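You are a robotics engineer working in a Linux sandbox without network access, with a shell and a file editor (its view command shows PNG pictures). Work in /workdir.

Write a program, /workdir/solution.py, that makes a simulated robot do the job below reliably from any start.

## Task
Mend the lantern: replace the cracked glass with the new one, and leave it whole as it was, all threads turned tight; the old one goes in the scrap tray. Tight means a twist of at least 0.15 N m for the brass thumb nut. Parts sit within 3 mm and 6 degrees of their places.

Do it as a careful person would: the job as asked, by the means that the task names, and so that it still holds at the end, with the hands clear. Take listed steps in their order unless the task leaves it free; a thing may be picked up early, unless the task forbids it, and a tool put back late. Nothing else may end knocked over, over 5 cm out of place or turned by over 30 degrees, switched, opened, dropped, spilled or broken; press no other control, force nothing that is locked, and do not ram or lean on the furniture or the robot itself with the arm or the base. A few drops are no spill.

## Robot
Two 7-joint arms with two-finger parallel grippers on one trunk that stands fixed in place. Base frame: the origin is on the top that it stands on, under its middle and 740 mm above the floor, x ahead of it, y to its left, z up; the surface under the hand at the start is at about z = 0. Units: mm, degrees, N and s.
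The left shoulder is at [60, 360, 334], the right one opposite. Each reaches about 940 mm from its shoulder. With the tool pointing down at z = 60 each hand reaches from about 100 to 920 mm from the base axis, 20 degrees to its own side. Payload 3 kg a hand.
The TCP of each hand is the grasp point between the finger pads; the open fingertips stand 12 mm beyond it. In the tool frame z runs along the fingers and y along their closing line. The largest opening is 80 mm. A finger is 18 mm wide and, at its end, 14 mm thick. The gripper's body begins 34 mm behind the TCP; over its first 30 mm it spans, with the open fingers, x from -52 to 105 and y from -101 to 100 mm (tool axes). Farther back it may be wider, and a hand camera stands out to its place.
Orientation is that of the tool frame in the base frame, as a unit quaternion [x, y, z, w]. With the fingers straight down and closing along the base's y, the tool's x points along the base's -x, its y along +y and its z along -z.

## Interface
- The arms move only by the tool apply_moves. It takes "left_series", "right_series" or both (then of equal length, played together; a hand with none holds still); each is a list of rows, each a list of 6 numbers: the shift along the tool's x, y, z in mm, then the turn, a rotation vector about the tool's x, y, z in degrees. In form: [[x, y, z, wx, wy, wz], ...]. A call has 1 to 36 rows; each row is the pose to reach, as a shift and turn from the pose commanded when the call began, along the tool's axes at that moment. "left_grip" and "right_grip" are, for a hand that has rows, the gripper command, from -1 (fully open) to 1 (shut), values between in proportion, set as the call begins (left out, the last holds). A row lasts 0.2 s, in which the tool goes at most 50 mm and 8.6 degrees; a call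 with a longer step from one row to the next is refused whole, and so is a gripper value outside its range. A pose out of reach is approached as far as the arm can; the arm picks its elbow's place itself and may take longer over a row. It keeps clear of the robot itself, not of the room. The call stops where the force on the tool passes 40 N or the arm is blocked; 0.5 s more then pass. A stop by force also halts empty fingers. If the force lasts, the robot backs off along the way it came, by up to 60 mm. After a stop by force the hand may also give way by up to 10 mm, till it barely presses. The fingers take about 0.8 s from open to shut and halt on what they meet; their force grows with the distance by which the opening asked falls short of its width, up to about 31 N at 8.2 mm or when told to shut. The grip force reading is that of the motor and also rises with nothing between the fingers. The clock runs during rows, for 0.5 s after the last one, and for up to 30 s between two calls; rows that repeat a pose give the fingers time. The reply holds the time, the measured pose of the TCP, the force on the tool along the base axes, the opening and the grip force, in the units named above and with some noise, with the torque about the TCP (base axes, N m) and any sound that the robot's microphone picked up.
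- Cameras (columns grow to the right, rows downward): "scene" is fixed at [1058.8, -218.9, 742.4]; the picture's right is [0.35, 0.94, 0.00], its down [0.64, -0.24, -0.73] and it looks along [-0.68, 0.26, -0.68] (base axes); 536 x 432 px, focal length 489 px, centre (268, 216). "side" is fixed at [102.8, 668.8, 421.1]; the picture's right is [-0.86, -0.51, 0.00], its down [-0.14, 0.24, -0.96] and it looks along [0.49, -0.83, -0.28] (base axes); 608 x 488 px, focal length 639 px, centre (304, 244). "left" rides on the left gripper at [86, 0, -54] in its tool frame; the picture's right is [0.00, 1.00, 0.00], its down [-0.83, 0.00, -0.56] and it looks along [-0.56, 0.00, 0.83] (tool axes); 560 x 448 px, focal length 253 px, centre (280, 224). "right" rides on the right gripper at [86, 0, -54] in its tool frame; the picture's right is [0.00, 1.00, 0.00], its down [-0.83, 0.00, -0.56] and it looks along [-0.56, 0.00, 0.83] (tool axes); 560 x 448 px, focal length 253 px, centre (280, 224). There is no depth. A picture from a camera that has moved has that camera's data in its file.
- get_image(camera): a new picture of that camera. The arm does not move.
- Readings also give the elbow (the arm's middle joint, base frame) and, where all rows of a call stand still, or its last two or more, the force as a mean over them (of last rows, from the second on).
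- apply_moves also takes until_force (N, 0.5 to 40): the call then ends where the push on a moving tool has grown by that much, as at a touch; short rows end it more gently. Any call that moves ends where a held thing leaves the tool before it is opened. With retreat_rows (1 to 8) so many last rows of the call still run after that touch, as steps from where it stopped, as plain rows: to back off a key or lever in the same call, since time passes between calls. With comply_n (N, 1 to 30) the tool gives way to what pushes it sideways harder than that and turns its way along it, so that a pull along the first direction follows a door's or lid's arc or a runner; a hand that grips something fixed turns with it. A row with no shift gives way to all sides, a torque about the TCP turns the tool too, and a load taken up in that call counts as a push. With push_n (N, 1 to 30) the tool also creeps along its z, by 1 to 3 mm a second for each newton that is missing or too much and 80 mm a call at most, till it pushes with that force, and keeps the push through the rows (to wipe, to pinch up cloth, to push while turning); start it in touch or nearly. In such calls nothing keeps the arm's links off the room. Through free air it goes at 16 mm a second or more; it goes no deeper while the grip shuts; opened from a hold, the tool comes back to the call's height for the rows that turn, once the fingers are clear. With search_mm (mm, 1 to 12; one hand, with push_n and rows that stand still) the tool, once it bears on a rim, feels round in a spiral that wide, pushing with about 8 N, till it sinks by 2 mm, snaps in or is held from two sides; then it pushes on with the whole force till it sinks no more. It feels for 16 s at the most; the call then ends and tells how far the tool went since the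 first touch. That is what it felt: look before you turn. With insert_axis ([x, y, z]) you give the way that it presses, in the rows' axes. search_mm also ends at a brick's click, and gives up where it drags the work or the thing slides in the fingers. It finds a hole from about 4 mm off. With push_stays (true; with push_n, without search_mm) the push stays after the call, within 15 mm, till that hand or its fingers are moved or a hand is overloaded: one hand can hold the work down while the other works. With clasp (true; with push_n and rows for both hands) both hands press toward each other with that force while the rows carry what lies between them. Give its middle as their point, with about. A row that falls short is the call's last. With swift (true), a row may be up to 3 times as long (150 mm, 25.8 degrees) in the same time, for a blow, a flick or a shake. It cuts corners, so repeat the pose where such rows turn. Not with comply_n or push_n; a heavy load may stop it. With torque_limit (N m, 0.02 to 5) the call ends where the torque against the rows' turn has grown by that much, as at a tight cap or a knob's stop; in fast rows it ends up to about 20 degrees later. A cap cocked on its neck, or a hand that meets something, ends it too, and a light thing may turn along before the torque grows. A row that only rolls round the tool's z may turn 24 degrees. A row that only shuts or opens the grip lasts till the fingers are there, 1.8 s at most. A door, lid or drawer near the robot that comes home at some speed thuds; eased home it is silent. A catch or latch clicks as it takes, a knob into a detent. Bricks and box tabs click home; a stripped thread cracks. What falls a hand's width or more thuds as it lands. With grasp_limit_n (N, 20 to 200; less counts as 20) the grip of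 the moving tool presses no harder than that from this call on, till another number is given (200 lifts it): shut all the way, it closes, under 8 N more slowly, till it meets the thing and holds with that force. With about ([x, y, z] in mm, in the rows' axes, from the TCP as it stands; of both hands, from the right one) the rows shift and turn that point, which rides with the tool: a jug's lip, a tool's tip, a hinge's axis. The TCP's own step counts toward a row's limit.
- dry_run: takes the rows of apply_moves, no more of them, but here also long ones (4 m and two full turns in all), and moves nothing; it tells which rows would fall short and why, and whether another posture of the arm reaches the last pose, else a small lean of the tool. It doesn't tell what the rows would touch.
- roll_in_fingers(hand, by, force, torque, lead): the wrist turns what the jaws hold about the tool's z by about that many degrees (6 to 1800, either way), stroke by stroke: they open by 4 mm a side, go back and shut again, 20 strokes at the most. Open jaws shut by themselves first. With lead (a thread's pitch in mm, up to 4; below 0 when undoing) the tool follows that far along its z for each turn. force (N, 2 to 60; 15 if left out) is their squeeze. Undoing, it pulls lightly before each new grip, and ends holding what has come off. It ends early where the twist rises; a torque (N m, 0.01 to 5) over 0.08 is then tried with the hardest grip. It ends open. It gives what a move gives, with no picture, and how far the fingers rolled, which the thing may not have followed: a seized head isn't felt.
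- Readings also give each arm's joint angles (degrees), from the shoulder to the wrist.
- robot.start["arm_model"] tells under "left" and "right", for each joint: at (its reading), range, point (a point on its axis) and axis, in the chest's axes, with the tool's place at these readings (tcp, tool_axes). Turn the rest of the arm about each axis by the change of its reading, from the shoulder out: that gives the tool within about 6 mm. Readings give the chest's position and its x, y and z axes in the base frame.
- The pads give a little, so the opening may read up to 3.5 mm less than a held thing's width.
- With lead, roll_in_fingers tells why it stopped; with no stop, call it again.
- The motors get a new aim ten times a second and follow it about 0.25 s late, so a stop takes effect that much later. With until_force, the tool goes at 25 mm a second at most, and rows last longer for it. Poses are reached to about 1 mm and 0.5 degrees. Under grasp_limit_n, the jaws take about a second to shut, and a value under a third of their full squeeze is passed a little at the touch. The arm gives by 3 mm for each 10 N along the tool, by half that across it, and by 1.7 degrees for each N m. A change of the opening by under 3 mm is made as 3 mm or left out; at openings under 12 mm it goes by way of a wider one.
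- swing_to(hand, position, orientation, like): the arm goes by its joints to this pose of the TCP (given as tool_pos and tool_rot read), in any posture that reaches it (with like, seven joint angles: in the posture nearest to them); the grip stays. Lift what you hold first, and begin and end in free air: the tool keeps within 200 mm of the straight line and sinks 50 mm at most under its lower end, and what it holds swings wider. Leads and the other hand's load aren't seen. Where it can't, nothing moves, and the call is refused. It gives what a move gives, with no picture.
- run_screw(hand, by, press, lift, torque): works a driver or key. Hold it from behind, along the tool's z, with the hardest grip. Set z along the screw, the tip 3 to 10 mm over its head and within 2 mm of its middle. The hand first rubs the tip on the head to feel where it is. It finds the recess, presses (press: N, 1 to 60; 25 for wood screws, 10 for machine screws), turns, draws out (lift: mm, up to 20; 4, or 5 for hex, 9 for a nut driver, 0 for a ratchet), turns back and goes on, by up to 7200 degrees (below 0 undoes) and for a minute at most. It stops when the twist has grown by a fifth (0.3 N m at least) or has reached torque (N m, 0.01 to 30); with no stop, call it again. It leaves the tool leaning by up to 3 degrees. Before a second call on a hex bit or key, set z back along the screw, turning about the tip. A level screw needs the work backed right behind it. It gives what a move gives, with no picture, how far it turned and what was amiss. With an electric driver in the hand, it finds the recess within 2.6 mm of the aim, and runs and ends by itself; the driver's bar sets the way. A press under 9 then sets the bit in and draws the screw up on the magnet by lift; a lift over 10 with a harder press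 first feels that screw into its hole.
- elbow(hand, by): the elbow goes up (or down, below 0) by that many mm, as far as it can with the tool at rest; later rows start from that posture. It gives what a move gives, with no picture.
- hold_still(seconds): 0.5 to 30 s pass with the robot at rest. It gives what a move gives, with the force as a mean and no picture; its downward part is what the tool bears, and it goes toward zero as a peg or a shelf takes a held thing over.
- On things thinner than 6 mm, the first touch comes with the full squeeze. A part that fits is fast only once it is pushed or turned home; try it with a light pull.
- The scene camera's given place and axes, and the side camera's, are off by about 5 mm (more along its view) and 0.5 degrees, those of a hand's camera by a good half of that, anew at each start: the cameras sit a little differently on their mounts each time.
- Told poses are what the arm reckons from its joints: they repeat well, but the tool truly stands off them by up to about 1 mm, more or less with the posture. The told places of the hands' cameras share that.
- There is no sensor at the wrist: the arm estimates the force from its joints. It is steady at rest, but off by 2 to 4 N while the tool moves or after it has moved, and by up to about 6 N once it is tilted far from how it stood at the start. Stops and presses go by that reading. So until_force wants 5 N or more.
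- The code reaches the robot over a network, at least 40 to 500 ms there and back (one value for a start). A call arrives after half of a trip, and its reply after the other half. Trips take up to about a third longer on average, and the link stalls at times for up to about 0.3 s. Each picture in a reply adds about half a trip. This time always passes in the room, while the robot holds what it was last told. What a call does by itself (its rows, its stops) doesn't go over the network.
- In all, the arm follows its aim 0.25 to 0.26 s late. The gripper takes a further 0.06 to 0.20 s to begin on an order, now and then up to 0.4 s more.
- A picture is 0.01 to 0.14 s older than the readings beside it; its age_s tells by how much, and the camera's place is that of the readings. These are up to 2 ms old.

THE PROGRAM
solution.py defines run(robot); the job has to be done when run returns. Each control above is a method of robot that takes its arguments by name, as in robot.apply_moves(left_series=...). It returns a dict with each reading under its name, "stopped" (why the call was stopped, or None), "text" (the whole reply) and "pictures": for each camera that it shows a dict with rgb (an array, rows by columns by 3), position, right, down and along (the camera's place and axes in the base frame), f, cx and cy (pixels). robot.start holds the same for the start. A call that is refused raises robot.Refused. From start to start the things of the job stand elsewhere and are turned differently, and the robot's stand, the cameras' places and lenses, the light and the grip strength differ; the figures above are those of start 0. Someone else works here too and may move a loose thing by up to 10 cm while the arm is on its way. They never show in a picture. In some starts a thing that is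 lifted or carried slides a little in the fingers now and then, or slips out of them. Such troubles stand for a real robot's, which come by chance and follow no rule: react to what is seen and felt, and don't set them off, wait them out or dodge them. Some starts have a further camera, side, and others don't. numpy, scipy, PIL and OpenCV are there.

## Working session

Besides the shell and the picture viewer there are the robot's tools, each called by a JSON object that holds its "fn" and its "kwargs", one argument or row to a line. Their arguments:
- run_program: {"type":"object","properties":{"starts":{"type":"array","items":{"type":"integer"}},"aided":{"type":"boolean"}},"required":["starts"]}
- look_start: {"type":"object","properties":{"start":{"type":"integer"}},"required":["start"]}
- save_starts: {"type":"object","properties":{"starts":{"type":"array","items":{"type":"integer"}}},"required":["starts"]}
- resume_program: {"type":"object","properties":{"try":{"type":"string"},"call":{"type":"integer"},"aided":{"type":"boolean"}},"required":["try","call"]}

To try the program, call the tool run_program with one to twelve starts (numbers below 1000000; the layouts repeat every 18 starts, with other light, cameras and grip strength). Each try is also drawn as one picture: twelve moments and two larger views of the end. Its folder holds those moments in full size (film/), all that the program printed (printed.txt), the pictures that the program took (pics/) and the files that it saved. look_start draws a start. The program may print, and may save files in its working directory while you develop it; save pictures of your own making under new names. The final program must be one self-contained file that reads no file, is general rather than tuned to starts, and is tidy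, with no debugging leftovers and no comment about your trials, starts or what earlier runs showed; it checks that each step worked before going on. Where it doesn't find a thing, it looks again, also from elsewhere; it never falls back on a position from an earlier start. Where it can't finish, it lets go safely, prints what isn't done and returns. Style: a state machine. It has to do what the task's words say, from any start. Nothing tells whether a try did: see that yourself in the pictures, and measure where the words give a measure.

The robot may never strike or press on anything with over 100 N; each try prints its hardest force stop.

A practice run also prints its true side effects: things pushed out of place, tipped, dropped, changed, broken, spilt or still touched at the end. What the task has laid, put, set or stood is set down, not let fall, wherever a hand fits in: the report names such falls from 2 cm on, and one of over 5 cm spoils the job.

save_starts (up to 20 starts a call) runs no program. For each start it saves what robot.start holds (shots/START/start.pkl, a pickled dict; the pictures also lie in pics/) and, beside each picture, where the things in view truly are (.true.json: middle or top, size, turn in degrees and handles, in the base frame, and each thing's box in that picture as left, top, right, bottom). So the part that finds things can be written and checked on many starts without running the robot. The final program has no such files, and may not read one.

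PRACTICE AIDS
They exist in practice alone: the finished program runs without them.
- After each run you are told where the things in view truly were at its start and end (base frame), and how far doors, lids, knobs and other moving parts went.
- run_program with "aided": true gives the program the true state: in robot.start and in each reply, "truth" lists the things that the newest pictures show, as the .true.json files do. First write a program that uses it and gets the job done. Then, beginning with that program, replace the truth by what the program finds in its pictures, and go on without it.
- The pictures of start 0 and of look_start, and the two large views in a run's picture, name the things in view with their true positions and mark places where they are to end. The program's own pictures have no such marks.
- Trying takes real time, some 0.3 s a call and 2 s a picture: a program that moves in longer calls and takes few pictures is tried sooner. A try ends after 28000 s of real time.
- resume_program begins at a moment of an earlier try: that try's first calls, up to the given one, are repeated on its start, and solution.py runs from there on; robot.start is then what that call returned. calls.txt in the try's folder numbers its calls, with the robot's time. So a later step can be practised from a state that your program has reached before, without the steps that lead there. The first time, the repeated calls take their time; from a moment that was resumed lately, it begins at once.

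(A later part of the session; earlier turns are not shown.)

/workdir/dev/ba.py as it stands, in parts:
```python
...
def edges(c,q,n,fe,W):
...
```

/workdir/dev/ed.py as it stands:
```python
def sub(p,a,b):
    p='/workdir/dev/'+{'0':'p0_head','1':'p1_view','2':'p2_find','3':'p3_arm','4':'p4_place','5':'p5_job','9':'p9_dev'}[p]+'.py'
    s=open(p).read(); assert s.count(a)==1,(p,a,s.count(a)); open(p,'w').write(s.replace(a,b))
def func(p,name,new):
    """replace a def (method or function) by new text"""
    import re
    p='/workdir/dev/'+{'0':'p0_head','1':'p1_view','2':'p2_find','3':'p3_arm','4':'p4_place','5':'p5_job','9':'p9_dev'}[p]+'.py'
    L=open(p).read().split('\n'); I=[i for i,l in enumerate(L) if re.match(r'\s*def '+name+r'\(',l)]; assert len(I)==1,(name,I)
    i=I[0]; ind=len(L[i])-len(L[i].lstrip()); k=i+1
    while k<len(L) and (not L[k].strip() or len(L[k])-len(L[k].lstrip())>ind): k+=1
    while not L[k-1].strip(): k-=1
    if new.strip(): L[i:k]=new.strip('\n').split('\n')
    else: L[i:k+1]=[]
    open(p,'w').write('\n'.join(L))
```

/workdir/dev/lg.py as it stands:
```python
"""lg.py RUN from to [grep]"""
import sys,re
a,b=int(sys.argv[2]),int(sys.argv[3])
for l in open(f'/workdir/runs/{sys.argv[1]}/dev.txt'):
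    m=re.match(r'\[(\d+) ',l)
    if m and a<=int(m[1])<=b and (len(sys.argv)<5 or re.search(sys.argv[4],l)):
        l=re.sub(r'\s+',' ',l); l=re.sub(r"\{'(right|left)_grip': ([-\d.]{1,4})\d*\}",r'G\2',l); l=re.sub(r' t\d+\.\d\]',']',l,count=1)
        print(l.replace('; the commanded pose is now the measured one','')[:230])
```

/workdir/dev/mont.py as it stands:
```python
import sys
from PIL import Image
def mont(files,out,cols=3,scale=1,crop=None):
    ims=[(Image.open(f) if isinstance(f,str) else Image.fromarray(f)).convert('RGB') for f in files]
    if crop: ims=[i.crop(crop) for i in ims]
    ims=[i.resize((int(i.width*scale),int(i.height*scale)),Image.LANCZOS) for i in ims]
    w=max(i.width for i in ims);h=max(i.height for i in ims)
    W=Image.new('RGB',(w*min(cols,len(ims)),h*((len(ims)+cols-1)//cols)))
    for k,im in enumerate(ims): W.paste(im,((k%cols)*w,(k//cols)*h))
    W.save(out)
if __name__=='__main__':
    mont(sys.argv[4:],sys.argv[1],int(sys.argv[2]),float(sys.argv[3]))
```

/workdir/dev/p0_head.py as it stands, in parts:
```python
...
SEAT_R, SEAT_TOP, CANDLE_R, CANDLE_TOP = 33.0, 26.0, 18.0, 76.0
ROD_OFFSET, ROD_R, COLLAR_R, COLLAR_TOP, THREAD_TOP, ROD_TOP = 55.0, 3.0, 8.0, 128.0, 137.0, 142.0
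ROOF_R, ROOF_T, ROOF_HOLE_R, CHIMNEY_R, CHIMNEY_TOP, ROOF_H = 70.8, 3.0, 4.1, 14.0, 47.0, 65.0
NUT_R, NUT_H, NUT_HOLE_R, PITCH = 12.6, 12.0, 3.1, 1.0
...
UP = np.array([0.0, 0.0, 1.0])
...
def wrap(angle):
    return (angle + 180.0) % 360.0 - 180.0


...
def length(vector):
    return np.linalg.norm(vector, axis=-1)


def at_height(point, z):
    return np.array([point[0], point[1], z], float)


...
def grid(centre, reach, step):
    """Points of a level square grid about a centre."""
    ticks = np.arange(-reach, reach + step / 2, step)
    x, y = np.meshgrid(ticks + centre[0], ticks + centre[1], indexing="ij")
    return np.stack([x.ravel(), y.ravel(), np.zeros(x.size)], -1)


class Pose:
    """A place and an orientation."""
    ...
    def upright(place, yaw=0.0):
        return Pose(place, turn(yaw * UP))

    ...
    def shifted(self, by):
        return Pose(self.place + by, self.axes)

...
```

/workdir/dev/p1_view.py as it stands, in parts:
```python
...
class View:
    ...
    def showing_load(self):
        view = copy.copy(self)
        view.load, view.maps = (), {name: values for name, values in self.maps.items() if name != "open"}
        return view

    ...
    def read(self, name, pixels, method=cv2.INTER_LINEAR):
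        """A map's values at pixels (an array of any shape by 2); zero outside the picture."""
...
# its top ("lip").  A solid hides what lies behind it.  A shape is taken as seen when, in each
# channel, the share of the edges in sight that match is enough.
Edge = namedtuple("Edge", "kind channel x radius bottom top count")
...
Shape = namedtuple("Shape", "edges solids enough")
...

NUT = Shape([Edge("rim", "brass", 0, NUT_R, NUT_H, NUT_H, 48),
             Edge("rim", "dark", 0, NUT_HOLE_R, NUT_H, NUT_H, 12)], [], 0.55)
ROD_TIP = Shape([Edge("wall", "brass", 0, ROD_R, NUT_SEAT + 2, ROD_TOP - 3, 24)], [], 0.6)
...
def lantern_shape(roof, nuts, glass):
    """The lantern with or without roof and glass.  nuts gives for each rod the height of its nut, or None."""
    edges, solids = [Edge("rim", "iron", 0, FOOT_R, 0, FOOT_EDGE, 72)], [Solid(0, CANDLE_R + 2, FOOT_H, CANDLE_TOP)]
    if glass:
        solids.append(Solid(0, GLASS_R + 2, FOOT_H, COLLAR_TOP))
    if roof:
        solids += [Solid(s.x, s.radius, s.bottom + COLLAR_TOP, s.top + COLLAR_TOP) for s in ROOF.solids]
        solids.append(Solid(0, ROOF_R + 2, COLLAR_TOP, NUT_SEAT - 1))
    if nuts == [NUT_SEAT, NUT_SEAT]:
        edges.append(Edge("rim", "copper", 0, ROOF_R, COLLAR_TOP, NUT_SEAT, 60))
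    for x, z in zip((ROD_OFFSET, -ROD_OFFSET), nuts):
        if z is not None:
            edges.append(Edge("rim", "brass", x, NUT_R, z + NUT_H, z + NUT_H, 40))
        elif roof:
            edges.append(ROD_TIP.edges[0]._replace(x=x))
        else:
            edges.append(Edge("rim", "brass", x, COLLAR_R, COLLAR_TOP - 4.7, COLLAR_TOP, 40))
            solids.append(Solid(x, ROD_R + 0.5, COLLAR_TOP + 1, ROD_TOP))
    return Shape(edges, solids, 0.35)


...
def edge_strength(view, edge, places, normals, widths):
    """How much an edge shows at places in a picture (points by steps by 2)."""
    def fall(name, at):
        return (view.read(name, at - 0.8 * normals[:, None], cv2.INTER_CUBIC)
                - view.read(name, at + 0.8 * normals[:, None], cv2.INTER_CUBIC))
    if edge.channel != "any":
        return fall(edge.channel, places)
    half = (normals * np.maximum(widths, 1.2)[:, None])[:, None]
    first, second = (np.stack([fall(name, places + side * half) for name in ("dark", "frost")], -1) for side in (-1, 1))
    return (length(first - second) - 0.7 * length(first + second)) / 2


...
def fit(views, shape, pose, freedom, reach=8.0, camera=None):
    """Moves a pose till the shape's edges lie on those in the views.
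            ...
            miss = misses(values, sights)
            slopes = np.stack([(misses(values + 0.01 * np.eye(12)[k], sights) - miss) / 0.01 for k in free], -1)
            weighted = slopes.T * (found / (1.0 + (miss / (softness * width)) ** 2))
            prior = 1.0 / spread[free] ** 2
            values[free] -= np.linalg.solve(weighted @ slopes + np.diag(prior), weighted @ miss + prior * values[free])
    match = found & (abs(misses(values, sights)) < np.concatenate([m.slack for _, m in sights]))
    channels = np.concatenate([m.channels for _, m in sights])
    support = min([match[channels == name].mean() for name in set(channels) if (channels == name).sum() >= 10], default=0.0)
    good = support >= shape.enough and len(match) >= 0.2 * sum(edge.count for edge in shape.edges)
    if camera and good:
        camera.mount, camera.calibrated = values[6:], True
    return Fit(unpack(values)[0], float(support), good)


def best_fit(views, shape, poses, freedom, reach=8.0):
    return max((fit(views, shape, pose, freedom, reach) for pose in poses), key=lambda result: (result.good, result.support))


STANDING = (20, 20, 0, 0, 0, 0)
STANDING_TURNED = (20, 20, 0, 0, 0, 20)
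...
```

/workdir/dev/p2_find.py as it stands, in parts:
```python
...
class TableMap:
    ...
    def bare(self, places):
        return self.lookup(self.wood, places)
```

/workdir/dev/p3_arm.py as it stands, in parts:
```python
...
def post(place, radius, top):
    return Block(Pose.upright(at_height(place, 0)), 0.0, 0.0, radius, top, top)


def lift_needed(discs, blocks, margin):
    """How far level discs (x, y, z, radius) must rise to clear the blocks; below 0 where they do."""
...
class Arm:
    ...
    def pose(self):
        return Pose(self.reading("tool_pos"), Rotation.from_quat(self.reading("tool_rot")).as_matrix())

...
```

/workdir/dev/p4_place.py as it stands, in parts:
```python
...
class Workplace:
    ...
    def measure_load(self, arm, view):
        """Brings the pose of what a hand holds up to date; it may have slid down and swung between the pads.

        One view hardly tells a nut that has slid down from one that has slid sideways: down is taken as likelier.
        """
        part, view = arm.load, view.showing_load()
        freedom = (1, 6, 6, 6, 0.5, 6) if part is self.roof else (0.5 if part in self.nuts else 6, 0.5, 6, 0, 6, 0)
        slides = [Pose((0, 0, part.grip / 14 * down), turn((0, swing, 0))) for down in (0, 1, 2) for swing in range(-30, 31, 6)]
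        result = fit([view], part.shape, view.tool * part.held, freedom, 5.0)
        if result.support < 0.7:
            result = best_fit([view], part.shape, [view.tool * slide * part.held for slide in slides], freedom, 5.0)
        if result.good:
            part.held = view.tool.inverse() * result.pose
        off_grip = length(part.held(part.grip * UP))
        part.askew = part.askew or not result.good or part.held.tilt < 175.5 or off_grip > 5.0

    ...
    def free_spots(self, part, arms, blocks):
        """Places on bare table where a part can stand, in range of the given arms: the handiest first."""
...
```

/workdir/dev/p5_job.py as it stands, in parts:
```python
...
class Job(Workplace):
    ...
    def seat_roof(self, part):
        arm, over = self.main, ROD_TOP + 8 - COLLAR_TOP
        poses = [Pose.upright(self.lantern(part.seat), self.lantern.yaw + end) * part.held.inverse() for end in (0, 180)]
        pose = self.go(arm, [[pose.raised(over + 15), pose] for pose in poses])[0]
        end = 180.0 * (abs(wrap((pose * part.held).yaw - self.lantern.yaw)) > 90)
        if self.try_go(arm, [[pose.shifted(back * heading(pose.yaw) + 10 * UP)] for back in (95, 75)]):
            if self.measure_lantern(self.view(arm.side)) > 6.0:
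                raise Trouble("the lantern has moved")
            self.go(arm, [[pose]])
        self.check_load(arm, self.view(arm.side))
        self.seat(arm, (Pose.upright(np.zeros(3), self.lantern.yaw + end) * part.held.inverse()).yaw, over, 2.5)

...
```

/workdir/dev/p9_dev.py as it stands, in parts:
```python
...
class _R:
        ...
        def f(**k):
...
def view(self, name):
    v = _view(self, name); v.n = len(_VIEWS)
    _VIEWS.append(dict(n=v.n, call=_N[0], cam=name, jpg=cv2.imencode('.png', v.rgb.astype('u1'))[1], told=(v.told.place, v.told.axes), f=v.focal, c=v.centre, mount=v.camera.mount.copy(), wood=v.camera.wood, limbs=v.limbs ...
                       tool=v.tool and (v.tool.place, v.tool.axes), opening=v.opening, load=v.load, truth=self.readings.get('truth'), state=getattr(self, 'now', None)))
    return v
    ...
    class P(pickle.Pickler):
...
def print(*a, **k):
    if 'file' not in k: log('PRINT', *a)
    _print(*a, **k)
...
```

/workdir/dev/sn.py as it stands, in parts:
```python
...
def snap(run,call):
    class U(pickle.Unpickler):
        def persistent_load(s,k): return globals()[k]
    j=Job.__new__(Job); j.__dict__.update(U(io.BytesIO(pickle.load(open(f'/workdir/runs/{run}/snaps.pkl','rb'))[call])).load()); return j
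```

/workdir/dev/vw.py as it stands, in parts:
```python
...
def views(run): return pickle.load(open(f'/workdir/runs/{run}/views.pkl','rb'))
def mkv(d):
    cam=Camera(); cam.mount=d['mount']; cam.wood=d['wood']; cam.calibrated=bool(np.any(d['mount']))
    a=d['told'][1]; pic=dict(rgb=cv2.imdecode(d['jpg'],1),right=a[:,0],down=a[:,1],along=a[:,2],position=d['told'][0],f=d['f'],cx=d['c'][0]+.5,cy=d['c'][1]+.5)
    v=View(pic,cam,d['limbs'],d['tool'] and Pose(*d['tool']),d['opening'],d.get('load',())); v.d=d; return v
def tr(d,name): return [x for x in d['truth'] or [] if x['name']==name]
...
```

```bash
cd /workdir && for d in runs/018_*; do echo $d; grep -h ' X \|Trouble\|Error' $d/dev.txt | sed 's/^\[[^]]*\] //; s/np.float64//g' | cut -c1-200; done
```

```text
runs/018_start0
X camera z 210.07825572147408 200.0
X push 152 0 0 went 4.9 moved 0.2 0.2 turn 0.1
X push 150 0 0 went 4.9 moved 0.2 0.3 turn -0.1
X push 148 0 0 went 3.3 moved 0.0 0.1 turn 0.1
X push 146 0 0 went 2.6 moved -0.3 0.3 turn -0.0
X push 146 20 0 went 2.2 moved 0.3 0.7 turn -0.4
X push 146 35 0 went 4.9 moved 0.1 0.2 turn 0.0
X push 146 -20 0 went 2.7 moved 0.6 1.0 turn 0.5
X push 146 -35 0 went 4.8 moved -0.1 0.1 turn 0.0
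X push 146 0 -7 went 4.7 moved 0.1 0.2 turn 0.0
X push 146 20 -7 went 4.8 moved 0.1 0.1 turn -0.1
X push 146 -20 -7 went 4.3 moved 0.1 0.3 turn 0.1
X push 146 35 -7 went 4.4 moved -0.2 0.2 turn 0.4
X push 146 -35 -7 went 4.5 moved 0.2 0.2 turn 0.2
X push 151 35 0 went 4.7 moved 0.1 0.1 turn -0.1
X push 151 -35 0 went 4.9 moved 0.1 0.2 turn 0.0
X push 151 20 0 went 5.2 moved 0.3 0.3 turn 0.0
X push 151 -20 0 went 5.7 moved 0.2 0.2 turn -0.0
runs/018_start1
X camera z 210.07825572147408 200.0
X loosen 146 -7 (135.0, 0.0) (False, 45.6, 0.26, 22.7) (135.0, 44.0)
X   tighten (True, -53.1, -0.06, 22.7) (135.0, -1.0) (False, -9.0, 0.68, 22.7) (135.0, -8.0) after 0.2 (135.0, -9.0) [-0.7  0.2  0. ]
X loosen 150 0 (135.0, -9.0) (False, 45.5, -0.1, 22.4) (135.0, -6.0)
X   tighten (True, -16.1, 0.34, 22.4) (135.0, -7.0) (False, -9.4, 0.46, 23.3) (135.0, -7.0) after 0.21 (135.0, -7.0) [ 0.2 -0.   0. ]
X loosen 151 0 (135.0, -7.0) (False, 46.0, 0.22, 22.4) (135.0, 41.0)
X   tighten (True, -52.0, 0.05, 22.2) (135.0, 0.0) (False, -8.9, 0.55, 22.4) (135.0, -6.0) after 0.19 (135.0, -6.0) [0.4 0.  0. ]
X loosen 152 0 (135.0, -6.0) (False, 46.0, 0.09, 22.4) (135.0, 41.0)
X   tighten (True, -53.3, 0.16, 22.2) (135.0, -2.0) (False, -8.9, 0.86, 22.7) (135.0, -6.0) after 0.35 (135.0, -7.0) [-0.5  0.3  0. ]
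X loosen 153 0 (135.0, -6.0) (False, 46.4, 0.17, 22.2) (135.0, 41.0)
X   tighten (True, -57.7, 0.06, 22.2) (135.0, -4.0) (False, -9.3, 0.65, 23.1) (135.0, -6.0) after 0.24 (135.0, -6.0) [ 0.8 -0.4  0. ]
X loosen 146 -7 (135.0, -6.0) (False, 46.0, 0.3, 22.7) (135.0, 42.0)
X   tighten (True, -55.1, -0.08, 22.7) (136.0, -3.0) (False, -8.5, 0.75, 22.7) (135.0, -9.0) after 0.31 (135.0, -9.0) [ 0. -0.  0.]
X loosen 148 -3.5 (135.0, -9.0) (False, 45.2, -0.2, 23.1) (136.0, -9.0)
X   tighten (True, -17.3, 0.48, 22.7) (136.0, -9.0) (False, -9.9, 0.59, 23.8) (136.0, -9.0) after 0.27 (135.0, -8.0) [ 0.6 -0.   0. ]
X loosen 146 -7 (136.0, -9.0) (False, 45.4, -0.01, 22.7) (136.0, -3.0)
X   tighten (True, -11.4, -0.09, 22.7) (136.0, -5.0) (False, -9.1, 0.56, 22.9) (136.0, -9.0) after 0.23 (136.0, -9.0) [ 0.9 -0.2  0. ]
runs/018_start2
X camera z 210.07825572147408 200.0
X loosen 146 -7 (135.0, 0.0) (False, 45.9, 0.26, 22.4) (135.0, 45.0)
X   tighten (True, -52.9, -0.16, 22.4) (135.0, -1.0) (False, -8.7, 0.39, 22.4) (135.0, -8.0) after -0.02 (135.0, -8.0) [-0.3 -0.2  0. ]
X loosen 150 0 (135.0, -8.0) (False, 46.3, 0.04, 22.4) (135.0, 40.0)
X   tighten (True, -49.4, -0.13, 22.1) (136.0, 2.0) (False, -9.1, 0.39, 22.1) (136.0, -6.0) after 0.09 (136.0, -6.0) [0.3 0.1 0. ]
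X loosen 151 0 (136.0, -6.0) (False, 46.1, 0.11, 22.4) (136.0, 41.0)
X   tighten (True, -45.9, -0.03, 22.1) (136.0, 5.0) (False, -9.4, 0.27, 22.1) (136.0, -3.0) after -0.03 (136.0, -3.0) [0.2 0.3 0. ]
X loosen 152 0 (136.0, -3.0) (False, 45.9, 0.05, 22.1) (136.0, 43.0)
X   tighten (True, -50.6, -0.14, 22.1) (137.0, 1.0) (False, -8.9, 0.47, 22.1) (137.0, -6.0) after 0.05 (137.0, -6.0) [ 0.8 -0.2  0. ]
X loosen 153 0 (137.0, -6.0) (False, 46.3, 0.03, 22.4) (137.0, 40.0)
X   tighten (True, -31.5, -0.03, 22.8) (137.0, 12.0) (False, -10.0, 0.1, 22.1) (137.0, 9.0) after 0.06 (137.0, 9.0) [-0.   0.7  0. ]
X   tighten (True, -8.8, -0.33, 22.1) (137.0, -2.0) (False, -8.5, 0.57, 22.1) (137.0, -8.0) after 0.07 (137.0, -8.0) [0.2 0.9 0. ]
X loosen 146 -7 (137.0, -8.0) (False, 46.4, 0.11, 22.4) (138.0, 41.0)
X   tighten (True, -50.1, -0.15, 22.4) (138.0, 1.0) (False, -8.9, 0.46, 22.4) (138.0, -6.0) after 0.08 (138.0, -6.0) [ 0.7 -0.2  0. ]
X loosen 148 -3.5 (138.0, -6.0) (False, 46.1, 0.02, 22.4) (138.0, 41.0)
X   tighten (True, -50.9, -0.04, 22.4) (138.0, 1.0) (False, -9.0, 0.26, 22.4) (138.0, -6.0) after -0.04 (138.0, -6.0) [0.3 0.1 0. ]
X loosen 146 -7 (138.0, -6.0) (False, 46.2, 0.22, 22.4) (138.0, 41.0)
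X   tighten (True, -52.5, 0.0, 22.4) (139.0, -1.0) (False, -9.2, 0.63, 22.4) (139.0, -9.0) after 0.16 (139.0, -9.0) [ 0.4 -0.2  0. ]
runs/018_start4
X camera z 210.07825572147408 200.0
X loosen 146 -7 (135.0, 0.0) (False, 45.7, -0.11, 22.6) (135.0, 44.0)
X   tighten (True, -55.3, -0.23, 22.6) (134.0, -2.0) (False, -8.4, 0.52, 22.6) (134.0, -9.0) after 0.0 (134.0, -9.0) [-1.2  0.5  0. ]
X loosen 150 0 (133.0, -8.0) (False, 45.7, -0.32, 22.6) (134.0, -4.0)
X   tighten (True, -11.4, -0.33, 22.4) (134.0, -5.0) (False, -8.5, 0.53, 22.4) (134.0, -9.0) after 0.09 (134.0, -9.0) [ 0.  -1.5  0. ]
X loosen 151 0 (134.0, -9.0) (False, 45.5, -0.4, 22.4) (134.0, -5.0)
X   tighten (True, -13.7, -0.17, 22.4) (133.0, -6.0) (False, -9.2, 0.44, 22.8) (133.0, -8.0) after 0.04 (133.0, -8.0) [ 0.1 -0.1  0. ]
X loosen 152 0 (133.0, -9.0) (False, 45.5, -0.15, 22.4) (133.0, -5.0)
X   tighten (True, -13.8, -0.22, 22.4) (133.0, -7.0) (False, -8.4, 0.51, 22.6) (133.0, -8.0) after 0.11 (133.0, -9.0) [-0.3 -0.4  0. ]
X loosen 153 0 (133.0, -9.0) (False, 45.5, -0.39, 22.4) (133.0, -4.0)
X   tighten (True, -13.5, -0.14, 22.2) (133.0, -7.0) (False, -8.7, 0.36, 22.6) (133.0, -9.0) after 0.02 (133.0, -9.0) [-0.2 -0.6  0. ]
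X loosen 146 -7 (133.0, -9.0) (False, 45.5, -0.18, 22.6) (133.0, -4.0)
X   tighten (True, -13.3, -0.28, 22.6) (132.0, -5.0) (False, -8.4, 0.39, 22.6) (131.0, -10.0) after -0.08 (131.0, -10.0) [ 0.1 -0.4  0. ]
X loosen 148 -3.5 (131.0, -10.0) (False, 45.5, -0.32, 22.6) (131.0, -3.0)
X   tighten (True, -12.3, -0.44, 22.6) (131.0, -5.0) (False, -8.5, 0.47, 22.8) (131.0, -10.0) after -0.02 (131.0, -10.0) [0.2 0.4 0. ]
X loosen 146 -7 (131.0, -10.0) (False, 45.5, -0.26, 22.6) (131.0, -3.0)
X   tighten (True, -13.1, -0.24, 22.6) (131.0, -6.0) (False, -8.7, 0.39, 22.6) (130.0, -11.0) after -0.1 (130.0, -11.0) [-0.1  0.   0. ]
runs/018_start5
X camera z 210.07825572147408 200.0
X push 152 0 0 went 5.6 moved -0.2 0.2 turn -0.0
X push 150 0 0 went 5.0 moved -0.2 0.2 turn -0.2
X push 148 0 0 went 2.1 moved -0.1 0.1 turn 0.1
X push 146 0 0 went 2.7 moved -0.1 0.1 turn 0.0
X push 146 20 0 went 2.2 moved 0.3 0.6 turn -0.3
X push 146 35 0 went 4.9 moved -0.1 0.2 turn 0.1
X push 146 -20 0 went 2.6 moved 0.5 0.8 turn 0.6
X push 146 -35 0 went 5.5 moved 0.3 0.3 turn 0.2
X push 146 0 -7 went 4.3 moved 0.3 0.3 turn 0.1
X push 146 20 -7 went 5.3 moved -0.1 0.2 turn 0.2
X push 146 -20 -7 went 5.3 moved -0.2 0.3 turn 0.1
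X push 146 35 -7 went 5.3 moved -0.0 0.1 turn 0.0
X push 146 -35 -7 went 5.2 moved -0.0 0.1 turn -0.2
X push 151 35 0 went 5.0 moved -0.3 0.4 turn 0.2
X push 151 -35 0 went 4.2 moved 0.0 0.1 turn -0.1
X push 151 20 0 went 4.4 moved -0.3 0.3 turn 0.0
X push 151 -20 0 went 5.0 moved -0.0 0.0 turn -0.1
```

```bash
cd /workdir
cp -r dev /tmp/dev_017 && python3 - <<'E'
import sys; sys.path.insert(0,'dev')
from ed import *
sub('1','''    if edge.channel != "any":
        return fall(edge.channel, places)
''','''    if edge.channel == "change":
        return length(np.stack([fall(name, places) for name in ("brass", "copper", "dark")], -1))
    if edge.channel != "any":
        return fall(edge.channel, places)
''')
sub('1','''Edge("rim", "brass", x, COLLAR_R, COLLAR_TOP - 4.7, COLLAR_TOP, 40)''','''Edge("rim", "brass", x, COLLAR_R, COLLAR_TOP, COLLAR_TOP, 40)''')
E
cat > /tmp/t.py <<'E'
exec(open('dev/vw.py').read())
import collections
OLD=NUT
hole=Edge("rim", "dark", 0, NUT_HOLE_R, NUT_H, NUT_H, 16)
S={'old':OLD,
 'top':Shape([hole,Edge("rim","change",0,NUT_R,NUT_H,NUT_H,48)],[],.55),
 'sil':Shape([hole,Edge("rim","change",0,NUT_R,0,NUT_H,48)],[],.55),
 'both':Shape([hole,Edge("rim","change",0,NUT_R,0,NUT_H,32),Edge("rim","change",0,NUT_R,NUT_H,NUT_H,48)],[],.55)}
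R=collections.defaultdict(list); C=collections.defaultdict(list)
for run in sorted(glob.glob('runs/017_*')):
    k=0
    for d in views(run[5:]):
        if not d['tool'] or not d['truth'] or not np.any(d['mount']): continue
        N=tr(d,'brass thumb nut'); f=tr(d,'lantern foot'); r=tr(d,'lantern roof'); v=None
        if f and d['state'][0] in('SEAT_ROOF','SEAT_GLASS','PICK_UP') and not (r and length(np.array(r[0]['centre'][:2])-f[0]['centre'][:2])<60) and length(d['tool'][0][:2]-f[0]['centre'][:2])<110:
            v=mkv(d); P=Pose.upright(at_height(f[0]['centre'],0),f[0]['yaw'])
            for rad in (7.3,7.6,8.0):
                sh=lantern_shape(False,[None,None],True); sh=sh._replace(edges=[sh.edges[0]]+[e._replace(radius=rad) for e in sh.edges[1:]])
                q=fit([v],sh,P,STANDING_TURNED); C[rad].append([q.support,length(q.pose.place-P.place),abs(wrap(q.pose.yaw-P.yaw))])
        if not N: continue
        n=min(N,key=lambda t:length(np.array(t['centre'])-d['tool'][0])); dist=length(np.array(n['centre'])-d['tool'][0])
        if dist>110 or n['tilt']>2: continue
        kind='hand' if len(d['load']) and dist<20 else 'rod' if n['centre'][2]>100 else 'table'
        k+=1
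        if len(d['load']) and kind!='hand' or kind=='rod' and k%5: continue
        v=(v or mkv(d)).showing_load(); P=Pose.upright(np.array(n['centre'])-6*UP,v.tool.yaw)
        for name,sh in S.items():
            q=fit([v],sh,P.shifted([.8,-.8,0]) if kind!='hand' else P,(.5,.5,6,0,6,0) if kind=='hand' else STANDING,5.0)
            R[kind,name].append([q.support,length(q.pose.place-P.place),q.pose.tilt])
for k in sorted(R):
    a=np.array(R[k]); print(k,len(a),'supp',np.percentile(a[:,0],[0,5,50]).round(2).tolist(),'err',np.percentile(a[:,1],[50,95,100]).round(2).tolist(),'tilt',np.percentile(a[:,2],[50,95,100]))
for k in C:
    a=np.array(C[k]); print(k,len(a),np.percentile(a[:,0],[0,5,50]).round(2).tolist(),np.percentile(a[:,1],[50,95,100]),np.percentile(a[:,2],[50,95,100]))
E
time python3 /tmp/t.py
```

```text
('hand', 'both') 101 supp [0.88, 0.98, 1.0] err [0.72, 1.35, 1.92] tilt [0.3 0.8 2.5]
('hand', 'old') 101 supp [0.21, 0.59, 1.0] err [0.73, 1.41, 1.8] tilt [ 0.4  1.  10.1]
('hand', 'sil') 101 supp [0.88, 0.94, 1.0] err [0.71, 1.36, 1.95] tilt [0.5 1.1 2.6]
('hand', 'top') 101 supp [0.86, 0.96, 1.0] err [0.73, 1.41, 1.84] tilt [0.3 0.8 2.6]
('rod', 'both') 138 supp [0.81, 0.94, 0.98] err [0.85, 1.73, 2.46] tilt [0. 0. 0.]
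('rod', 'old') 138 supp [0.0, 0.69, 1.0] err [0.87, 1.73, 2.5] tilt [0. 0. 0.]
('rod', 'sil') 138 supp [0.81, 0.85, 0.94] err [0.84, 1.74, 2.42] tilt [0. 0. 0.]
('rod', 'top') 138 supp [0.0, 0.95, 1.0] err [0.86, 1.7, 2.47] tilt [0. 0. 0.]
('table', 'both') 52 supp [0.94, 0.96, 0.99] err [0.71, 1.72, 2.42] tilt [0. 0. 0.]
('table', 'old') 52 supp [1.0, 1.0, 1.0] err [0.7, 1.78, 2.41] tilt [0. 0. 0.]
('table', 'sil') 52 supp [0.88, 0.92, 0.98] err [0.72, 1.74, 2.42] tilt [0. 0. 0.]
('table', 'top') 52 supp [1.0, 1.0, 1.0] err [0.71, 1.73, 2.42] tilt [0. 0. 0.]
7.3 57 [0.0, 0.36, 0.63] [0.7 1.6 1.9] [ 0.4  6.2 24.9]
7.6 57 [0.0, 0.47, 0.9] [0.7 1.5 1.7] [ 0.3  6.2 24.9]
8.0 57 [0.0, 0.5, 0.81] [0.7 1.7 1.9] [ 0.3  6.2 24.9]
real	0m17.038s
user	0m16.204s
sys	0m0.640s
```

```bash
cd /workdir && python3 - <<'E'
import sys; sys.path.insert(0,'dev')
from ed import *
sub('1','''NUT = Shape([Edge("rim", "brass", 0, NUT_R, NUT_H, NUT_H, 48),
             Edge("rim", "dark", 0, NUT_HOLE_R, NUT_H, NUT_H, 12)], [], 0.55)''','''NUT = Shape([Edge("rim", "change", 0, NUT_R, 0, NUT_H, 32), Edge("rim", "change", 0, NUT_R, NUT_H, NUT_H, 48),
             Edge("rim", "dark", 0, NUT_HOLE_R, NUT_H, NUT_H, 16)], [], 0.68)''')
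sub('1','''    good = support >= shape.enough and len(match) >= 0.2 * sum(edge.count for edge in shape.edges)
''','''    good = (support >= shape.enough and len(match) >= 0.2 * sum(edge.count for edge in shape.edges)
            and (channels == shape.edges[-1].channel).sum() >= 10)
''')
sub('1','''# channel, the share of the edges in sight that match is enough.''','''# channel, the share of the edges in sight that match is enough; its last edge must be in sight.''')
sub('0','55.0, 3.0, 8.0, 128.0','55.0, 3.0, 7.8, 128.0')
sub('5','for back in (95, 75)','for back in (84, 72)')
sub('4','''        if result.support < 0.7:
            result = best_fit([view], part.shape, [view.tool * slide * part.held for slide in slides], freedom, 5.0)
''','''        if result.support < part.shape.enough + 0.2:
            other = best_fit([view], part.shape, [view.tool * slide * part.held for slide in slides], freedom, 5.0)
            result = other if other.support > result.support + 0.1 else result
''')
E
python3 dev/lg.py 017_start7 0 230 'STATE|PRINT|dry| l ' | cut -c1-200 | awk 'NR<4 || NR%3==0' | tail -42; python3 dev/lg.py 017_start7 198 204; python3 dev/lg.py 017_start7 230 349 | grep -v dry
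```

```text
[0] STATE SURVEY None dry 0 real 0 
[5] l 3 [434. 512.9 380.3] y0.0 tilt0.0 F[0.3, 0.4, 0.2] Tz0.25 w80.0 g0.0 
[6] l 0 [335.9 689.2 400. ] y50.1 tilt0.1 F[1.4, 0.6, -0.7] Tz0.35 w80.0 g0.1 
[12] dry right hand would fall short: row 18, 19, 20, 21, 22, 23, 24, 25, 26 (row 18: the arm would meet the other arm; short by 6.0 mm and 1.0 degrees; no clear posture reaches t 
[15] dry right hand would fall short: row 4, 5, 6, 7, 8, 9, 10, 11, 12, 13, 14, 15, 16 (row 4: the arm would meet the other arm; short by 12.0 mm and 2.0 degrees; no clear posture 
[18] dry right hand would fall short: row 7, 8, 9, 10, 11, 12, 13, 14, 15, 16, 17, 18, 19, 20, 21, 22, 23 (row 7: the arm would meet the other arm; short by 11.0 mm and 5.0 degree 
[21] dry right hand would fall short: row 10, 11, 12, 13, 14, 15, 16, 17, 18, 19, 20 (row 10: the arm would meet the other arm; short by 12.0 mm and 4.0 degrees; no clear posture 
[24] dry right hand would fall short: row 10, 11, 12, 13, 14, 15, 16, 17 (row 10: the arm would meet the other arm; short by 6.0 mm and 4.0 degrees; no clear posture reaches the l 
[27] dry right hand would fall short: row 12, 13, 14, 15, 16, 17, 18, 19, 20 (row 12: the arm would meet the other arm; short by 3.0 mm and 3.0 degrees; no clear posture reaches t 
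[30] dry right hand would fall short: row 7, 8, 9, 10, 11, 12, 13 (row 7: the arm would meet the other arm; short by 17.0 mm and 8.0 degrees; no clear posture reaches the last pos 
[38] l 2 [336.1 689.5 399.8] y49.9 tilt0.3 F[-0.2, 1.3, -0.7] Tz0.33 w80.0 g0.0 
[41] dry right hand would fall short: row 15, 16, 17, 18, 19, 20, 21, 22, 23, 24, 25, 26, 27 (row 15: the arm would meet the other arm; short by 9.0 mm and 0.0 degrees; another po 
[44] dry right hand would fall short: row 8, 9, 10, 11, 12, 13, 14, 15, 16, 17, 18, 19 (row 8: the arm would meet the other arm; short by 24.0 mm and 4.0 degrees; another posture 
[47] dry right hand would fall short: row 23, 24, 25, 26, 27, 28, 29, 30, 31, 32, 33, 34, 35 (row 23: the arm would meet the other arm; short by 8.0 mm and 0.0 degrees; another po 
[50] dry right hand would fall short: row 9, 10, 11, 12, 13, 14, 15, 16, 17, 18, 19, 20, 21, 22, 23, 24, 25, 26, 27 (row 9: the arm would meet the other arm; short by 16.0 mm and 
[53] dry right hand would fall short: row 15, 16, 17, 18, 19, 20, 21, 22, 23, 24, 25, 26 (row 15: the arm would meet the other arm; short by 9.0 mm and 0.0 degrees; another postur 
[56] dry right hand would fall short: row 8, 9, 10, 11, 12, 13, 14, 15, 16, 17, 18 (row 8: the arm would meet the other arm; short by 24.0 mm and 4.0 degrees; another posture of t 
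[59] dry right hand would fall short: row 23, 24, 25, 26, 27, 28, 29, 30, 31, 32, 33, 34 (row 23: the arm would meet the other arm; short by 8.0 mm and 0.0 degrees; another postur 
[62] dry right hand would fall short: row 9, 10, 11, 12, 13, 14, 15, 16, 17, 18, 19, 20, 21, 22, 23, 24, 25, 26 (row 9: the arm would meet the other arm; short by 16.0 mm and 1.0 
[203] STATE PUT_ASIDE nut dry 54 real 323 
[206] dry right hand would fall short: row 7, 8, 9, 10, 11, 12, 13, 14, 15, 16, 17, 18, 19, 20, 21, 22, 23, 24, 25, 26, 27, 28, 29, 30, 31, 32, 33, 34, 35, 36 (row 7: the arm would 
[209] dry right hand would fall short: row 6, 7, 8, 9, 10, 11, 12, 13, 14, 15, 16, 17, 18, 19, 20, 21, 22, 23, 24, 25, 26, 27, 28, 29, 30, 31, 32, 33, 34, 35, 36 (row 6: the arm wo 
[212] dry right hand would fall short: row 4, 5, 6, 7, 8, 9, 10, 11, 12, 13, 14, 15, 16, 17, 18, 19, 20, 21, 22, 23, 24, 25, 26, 27, 28, 29, 30, 31, 32, 33, 34, 35, 36 (row 4: the 
[215] dry right hand would fall short: row 6, 7, 8, 9, 10, 11, 12, 13, 14, 15, 16, 17, 18, 19, 20, 21, 22, 23, 24, 25, 26, 27, 28, 29, 30, 31, 32, 33, 34, 35, 36 (row 6: the arm wo 
[218] dry right hand would fall short: row 7, 8, 9, 10, 11, 12, 13, 14, 15, 16, 17, 18, 19, 20, 21, 22, 23, 24, 25, 26, 27, 28, 29, 30, 31, 32, 33, 34, 35, 36 (row 7: the arm would 
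[221] dry right hand would fall short: row 6, 7, 8, 9, 10, 11, 12, 13, 14, 15, 16, 17, 18, 19, 20, 21, 22, 23, 24, 25, 26, 27, 28, 29, 30, 31, 32, 33, 34, 35, 36 (row 6: the arm wo 
[224] dry right hand would fall short: row 4, 5, 6, 7, 8, 9, 10, 11, 12, 13, 14, 15, 16, 17, 18, 19, 20, 21, 22, 23, 24, 25, 26, 27, 28, 29, 30, 31, 32, 33, 34, 35, 36 (row 4: the 
[227] dry right hand would fall short: row 6, 7, 8, 9, 10, 11, 12, 13, 14, 15, 16, 17, 18, 19, 20, 21, 22, 23, 24, 25, 26, 27, 28, 29, 30, 31, 32, 33, 34, 35, 36 (row 6: the arm wo 
[230] dry right hand would fall short: row 7, 8, 9, 10, 11, 12, 13, 14, 15, 16, 17, 18, 19, 20, 21, 22, 23, 24, 25, 26, 27, 28, 29, 30, 31, 32, 33, 34, 35, 36 (row 7: the arm would 
[198] r 4 G1.0 [283.6 355.1 152.6] y-100.0 tilt0.1 F[0.5, 0.8, 0.4] Tz0.22 w23.9 g41.0 
[199] r 4 G0.19 [284.3 354.9 152.5] y-170.1 tilt0.1 F[0.3, 0.3, -0.3] Tz0.09 w31.9 g0.0 
[200] r 4 G1.0 [283.9 355.1 152.6] y-99.7 tilt0.4 F[0.1, 2.2, -0.1] Tz0.04 w22.5 g41.0 
[201] r 2 [284. 355.3 154.5] y-99.9 tilt0.3 F[1.5, 0.8, -0.5] Tz0.0 w22.5 g40.9 
[202] r 8 {'until_force': 7.0} [283.6 355. 173.2] y-99.9 tilt0.3 F[0.9, -1.0, -1.0] Tz0.01 w22.5 g41.0 
[203] fit NUT [27] [283.4 354.8 158.5] y-99.9 t0.2 d[ 0.3 -0. 0.9] s0.77 ok thumb nut [283.0, 354.0, 164.0] y-78.0 t0 | thumb nut [210.0, 273.0, 137.0] y-132.0 t0 
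[203] STATE PUT_ASIDE nut dry 54 real 323 
[204] dry right hand would fall short: row 4, 5, 6, 7, 8, 9, 10, 11, 12, 13, 14, 15, 16, 17, 18, 19, 20, 21, 22, 23, 24, 25, 26, 27, 28, 29, 30, 31, 32, 33, 34, 35, 36 (row 4: the 
[261] r 24 [177.6 11.1 173.5] y-99.9 tilt0.3 F[0.8, 0.1, -0.8] Tz0.22 w22.5 g40.7 
[262] l 2 [540.8 221.6 700.1] y-15.9 tilt0.3 F[-0.9, 2.0, -0.4] Tz0.37 w80.0 g0.0 
[263] l 0 [421.3 838.3 500.2] y52.7 tilt0.1 F[0.6, -0.8, -0.7] Tz0.22 w80.0 g0.1 
[306] l 2 [421.8 837.9 500.3] y52.7 tilt0.3 F[0.8, -0.6, -0.7] Tz0.22 w80.0 g0.1 
[307] l 0 [483.2 434.4 400.2] y10.1 tilt0.3 F[0.3, 1.6, 0.9] Tz0.23 w80.0 g0.0 
[349] PRINT PUT_ASIDE: the right arm finds no way 
```

View /workdir/runs/017_start7/film.png

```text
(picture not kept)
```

```bash
cd /workdir && cat dev/sn.py; grep -h 'dry right' runs/017_start7/dev.txt | sed -n '55,190p' | sed -E 's/.*short: (row [0-9]+)[0-9, ]*(, ([0-9]+)) \(row [0-9]+: ([^;]*);?.*/\1-\3 \4/' | cut -c1-60 | uniq -c | head -50; cat > /tmp/t.py <<'E'
exec(open('dev/sn.py').read())
j=snap('017_start7',203); arm=j.main; part=arm.load
blocks=j.blocks()+[post(j.tray.place,45.0,114)]
print(j.leaflet.place,j.leaflet.yaw,j.tray.place,j.new.pose.place,j.new.where)
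rs=j.free_spots(j.roof,[arm],blocks); print(len(rs),rs[:3])
s=j.free_spots(part,[arm],blocks+[post(p,ROOF_R+10,5.0) for p in rs[:1]]); print(len(s),s[:10])
E
python3 /tmp/t.py
```

```text
from vw import *
import io
def snap(run,call):
    class U(pickle.Unpickler):
        def persistent_load(s,k): return globals()[k]
    j=Job.__new__(Job); j.__dict__.update(U(io.BytesIO(pickle.load(open(f'/workdir/runs/{run}/snaps.pkl','rb'))[call])).load()); return j
      1 row 7-36 the arm would
      1 row 4-36 the 
      1 row 6-36 the arm wo
      1 row 7-36 the arm would
      1 row 6-36 the arm wo
      1 row 4-36 the 
      1 row 6-36 the arm wo
      1 row 7-36 the arm would
      1 row 6-36 the arm wo
      1 row 4-36 the 
      1 row 6-36 the arm wo
      1 row 7-36 the arm would
      1 row 6-36 the arm wo
      1 row 4-36 the 
      1 row 6-36 the arm wo
      1 row 7-36 the arm would
      1 row 6-36 the arm wo
      1 row 4-36 the 
      1 row 6-36 the arm wo
      2 row 7-36 the arm would
      1 row 4-36 the 
      2 row 6-36 the arm wo
      1 row 7-36 the arm would
      1 row 4-36 the 
      3 row 6-36 the arm wo
      1 row 4-36 the 
      3 row 6-36 the arm wo
      1 row 4-36 the 
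      3 row 6-36 the arm wo
      1 row 4-36 the 
      3 row 6-36 the arm wo
      1 row 4-36 the 
      3 row 6-36 the arm wo
      1 row 4-36 the 
      3 row 6-36 the arm wo
      1 row 22-35 the arm would meet the robot's body
      1 row 27-36 the arm would meet the robot's body
      1 row 18-36 the arm would meet the robot's body
      1 row 22-34 the arm would meet the robot's body
      1 row 27-36 the arm would meet the robot's body
      1 row 18-36 the arm would meet the robot's body
      1 row 18-32 the arm would meet the robot's body
      1 row 26-36 the arm would meet the robot's body
      1 row 18-36 the arm would meet the robot's body
      1 row 21-34 the arm would meet the robot's body
      1 row 26-36 the arm would meet the robot's body
      1 row 18-36 the arm would meet the robot's body
      1 row 22-35 the arm would meet the robot's body
      1 row 27-36 the arm would meet the robot's body
      1 row 18-36 the arm would meet the robot's bodyTraceback (most recent call last):
  File "/tmp/t.py", line 1, in <module>
    exec(open('dev/sn.py').read())
    ~~~~^^^^^^^^^^^^^^^^^^^^^^^^^^
  File "<string>", line 1, in <module>
ModuleNotFoundError: No module named 'vw'
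```

```bash
cd /workdir && sed -i '1s/.*/import sys; sys.path.insert(0,"\/workdir\/dev")\nfrom vw import */' dev/sn.py && cat >> /tmp/t.py <<'E'
import matplotlib; matplotlib.use('Agg'); import matplotlib.pyplot as plt
plt.figure(figsize=(8,8)); G=grid(j.lantern.place,500,6); 
w=j.table.bare(G); plt.plot(G[w,0],G[w,1],'.',c='wheat'); b=lift_needed(np.c_[G,np.zeros(len(G))][:,None],blocks,0)>0; plt.plot(G[b,0],G[b,1],'.',c='gray')
plt.plot(s[:,0],s[:,1],'g.'); plt.plot(rs[:,0],rs[:,1],'r.'); plt.plot(s[:8,0],s[:8,1],'bo'); plt.axis('equal'); plt.grid(); plt.savefig('v/a.png')
E
python3 /tmp/t.py
```

```text
[410.5 127.5   0. ] -136.0 [342. 512.   0.] [ 22.5 198.5   0. ] Where.TABLE
88 [[ 146.7  -50.1    0. ]
 [-105.3  129.9    0. ]
 [-105.3  141.9    0. ]]
352 [[338.7 273.9   0. ]
 [314.7 237.9   0. ]
 [326.7 249.9   0. ]
 [302.7 225.9   0. ]
 [338.7 261.9   0. ]
 [350.7 285.9   0. ]
 [290.7 213.9   0. ]
 [326.7 237.9   0. ]
 [314.7 225.9   0. ]
 [350.7 273.9   0. ]]Traceback (most recent call last):
  File "/tmp/t.py", line 7, in <module>
    import matplotlib; matplotlib.use('Agg'); import matplotlib.pyplot as plt
    ^^^^^^^^^^^^^^^^^
ModuleNotFoundError: No module named 'matplotlib'
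```

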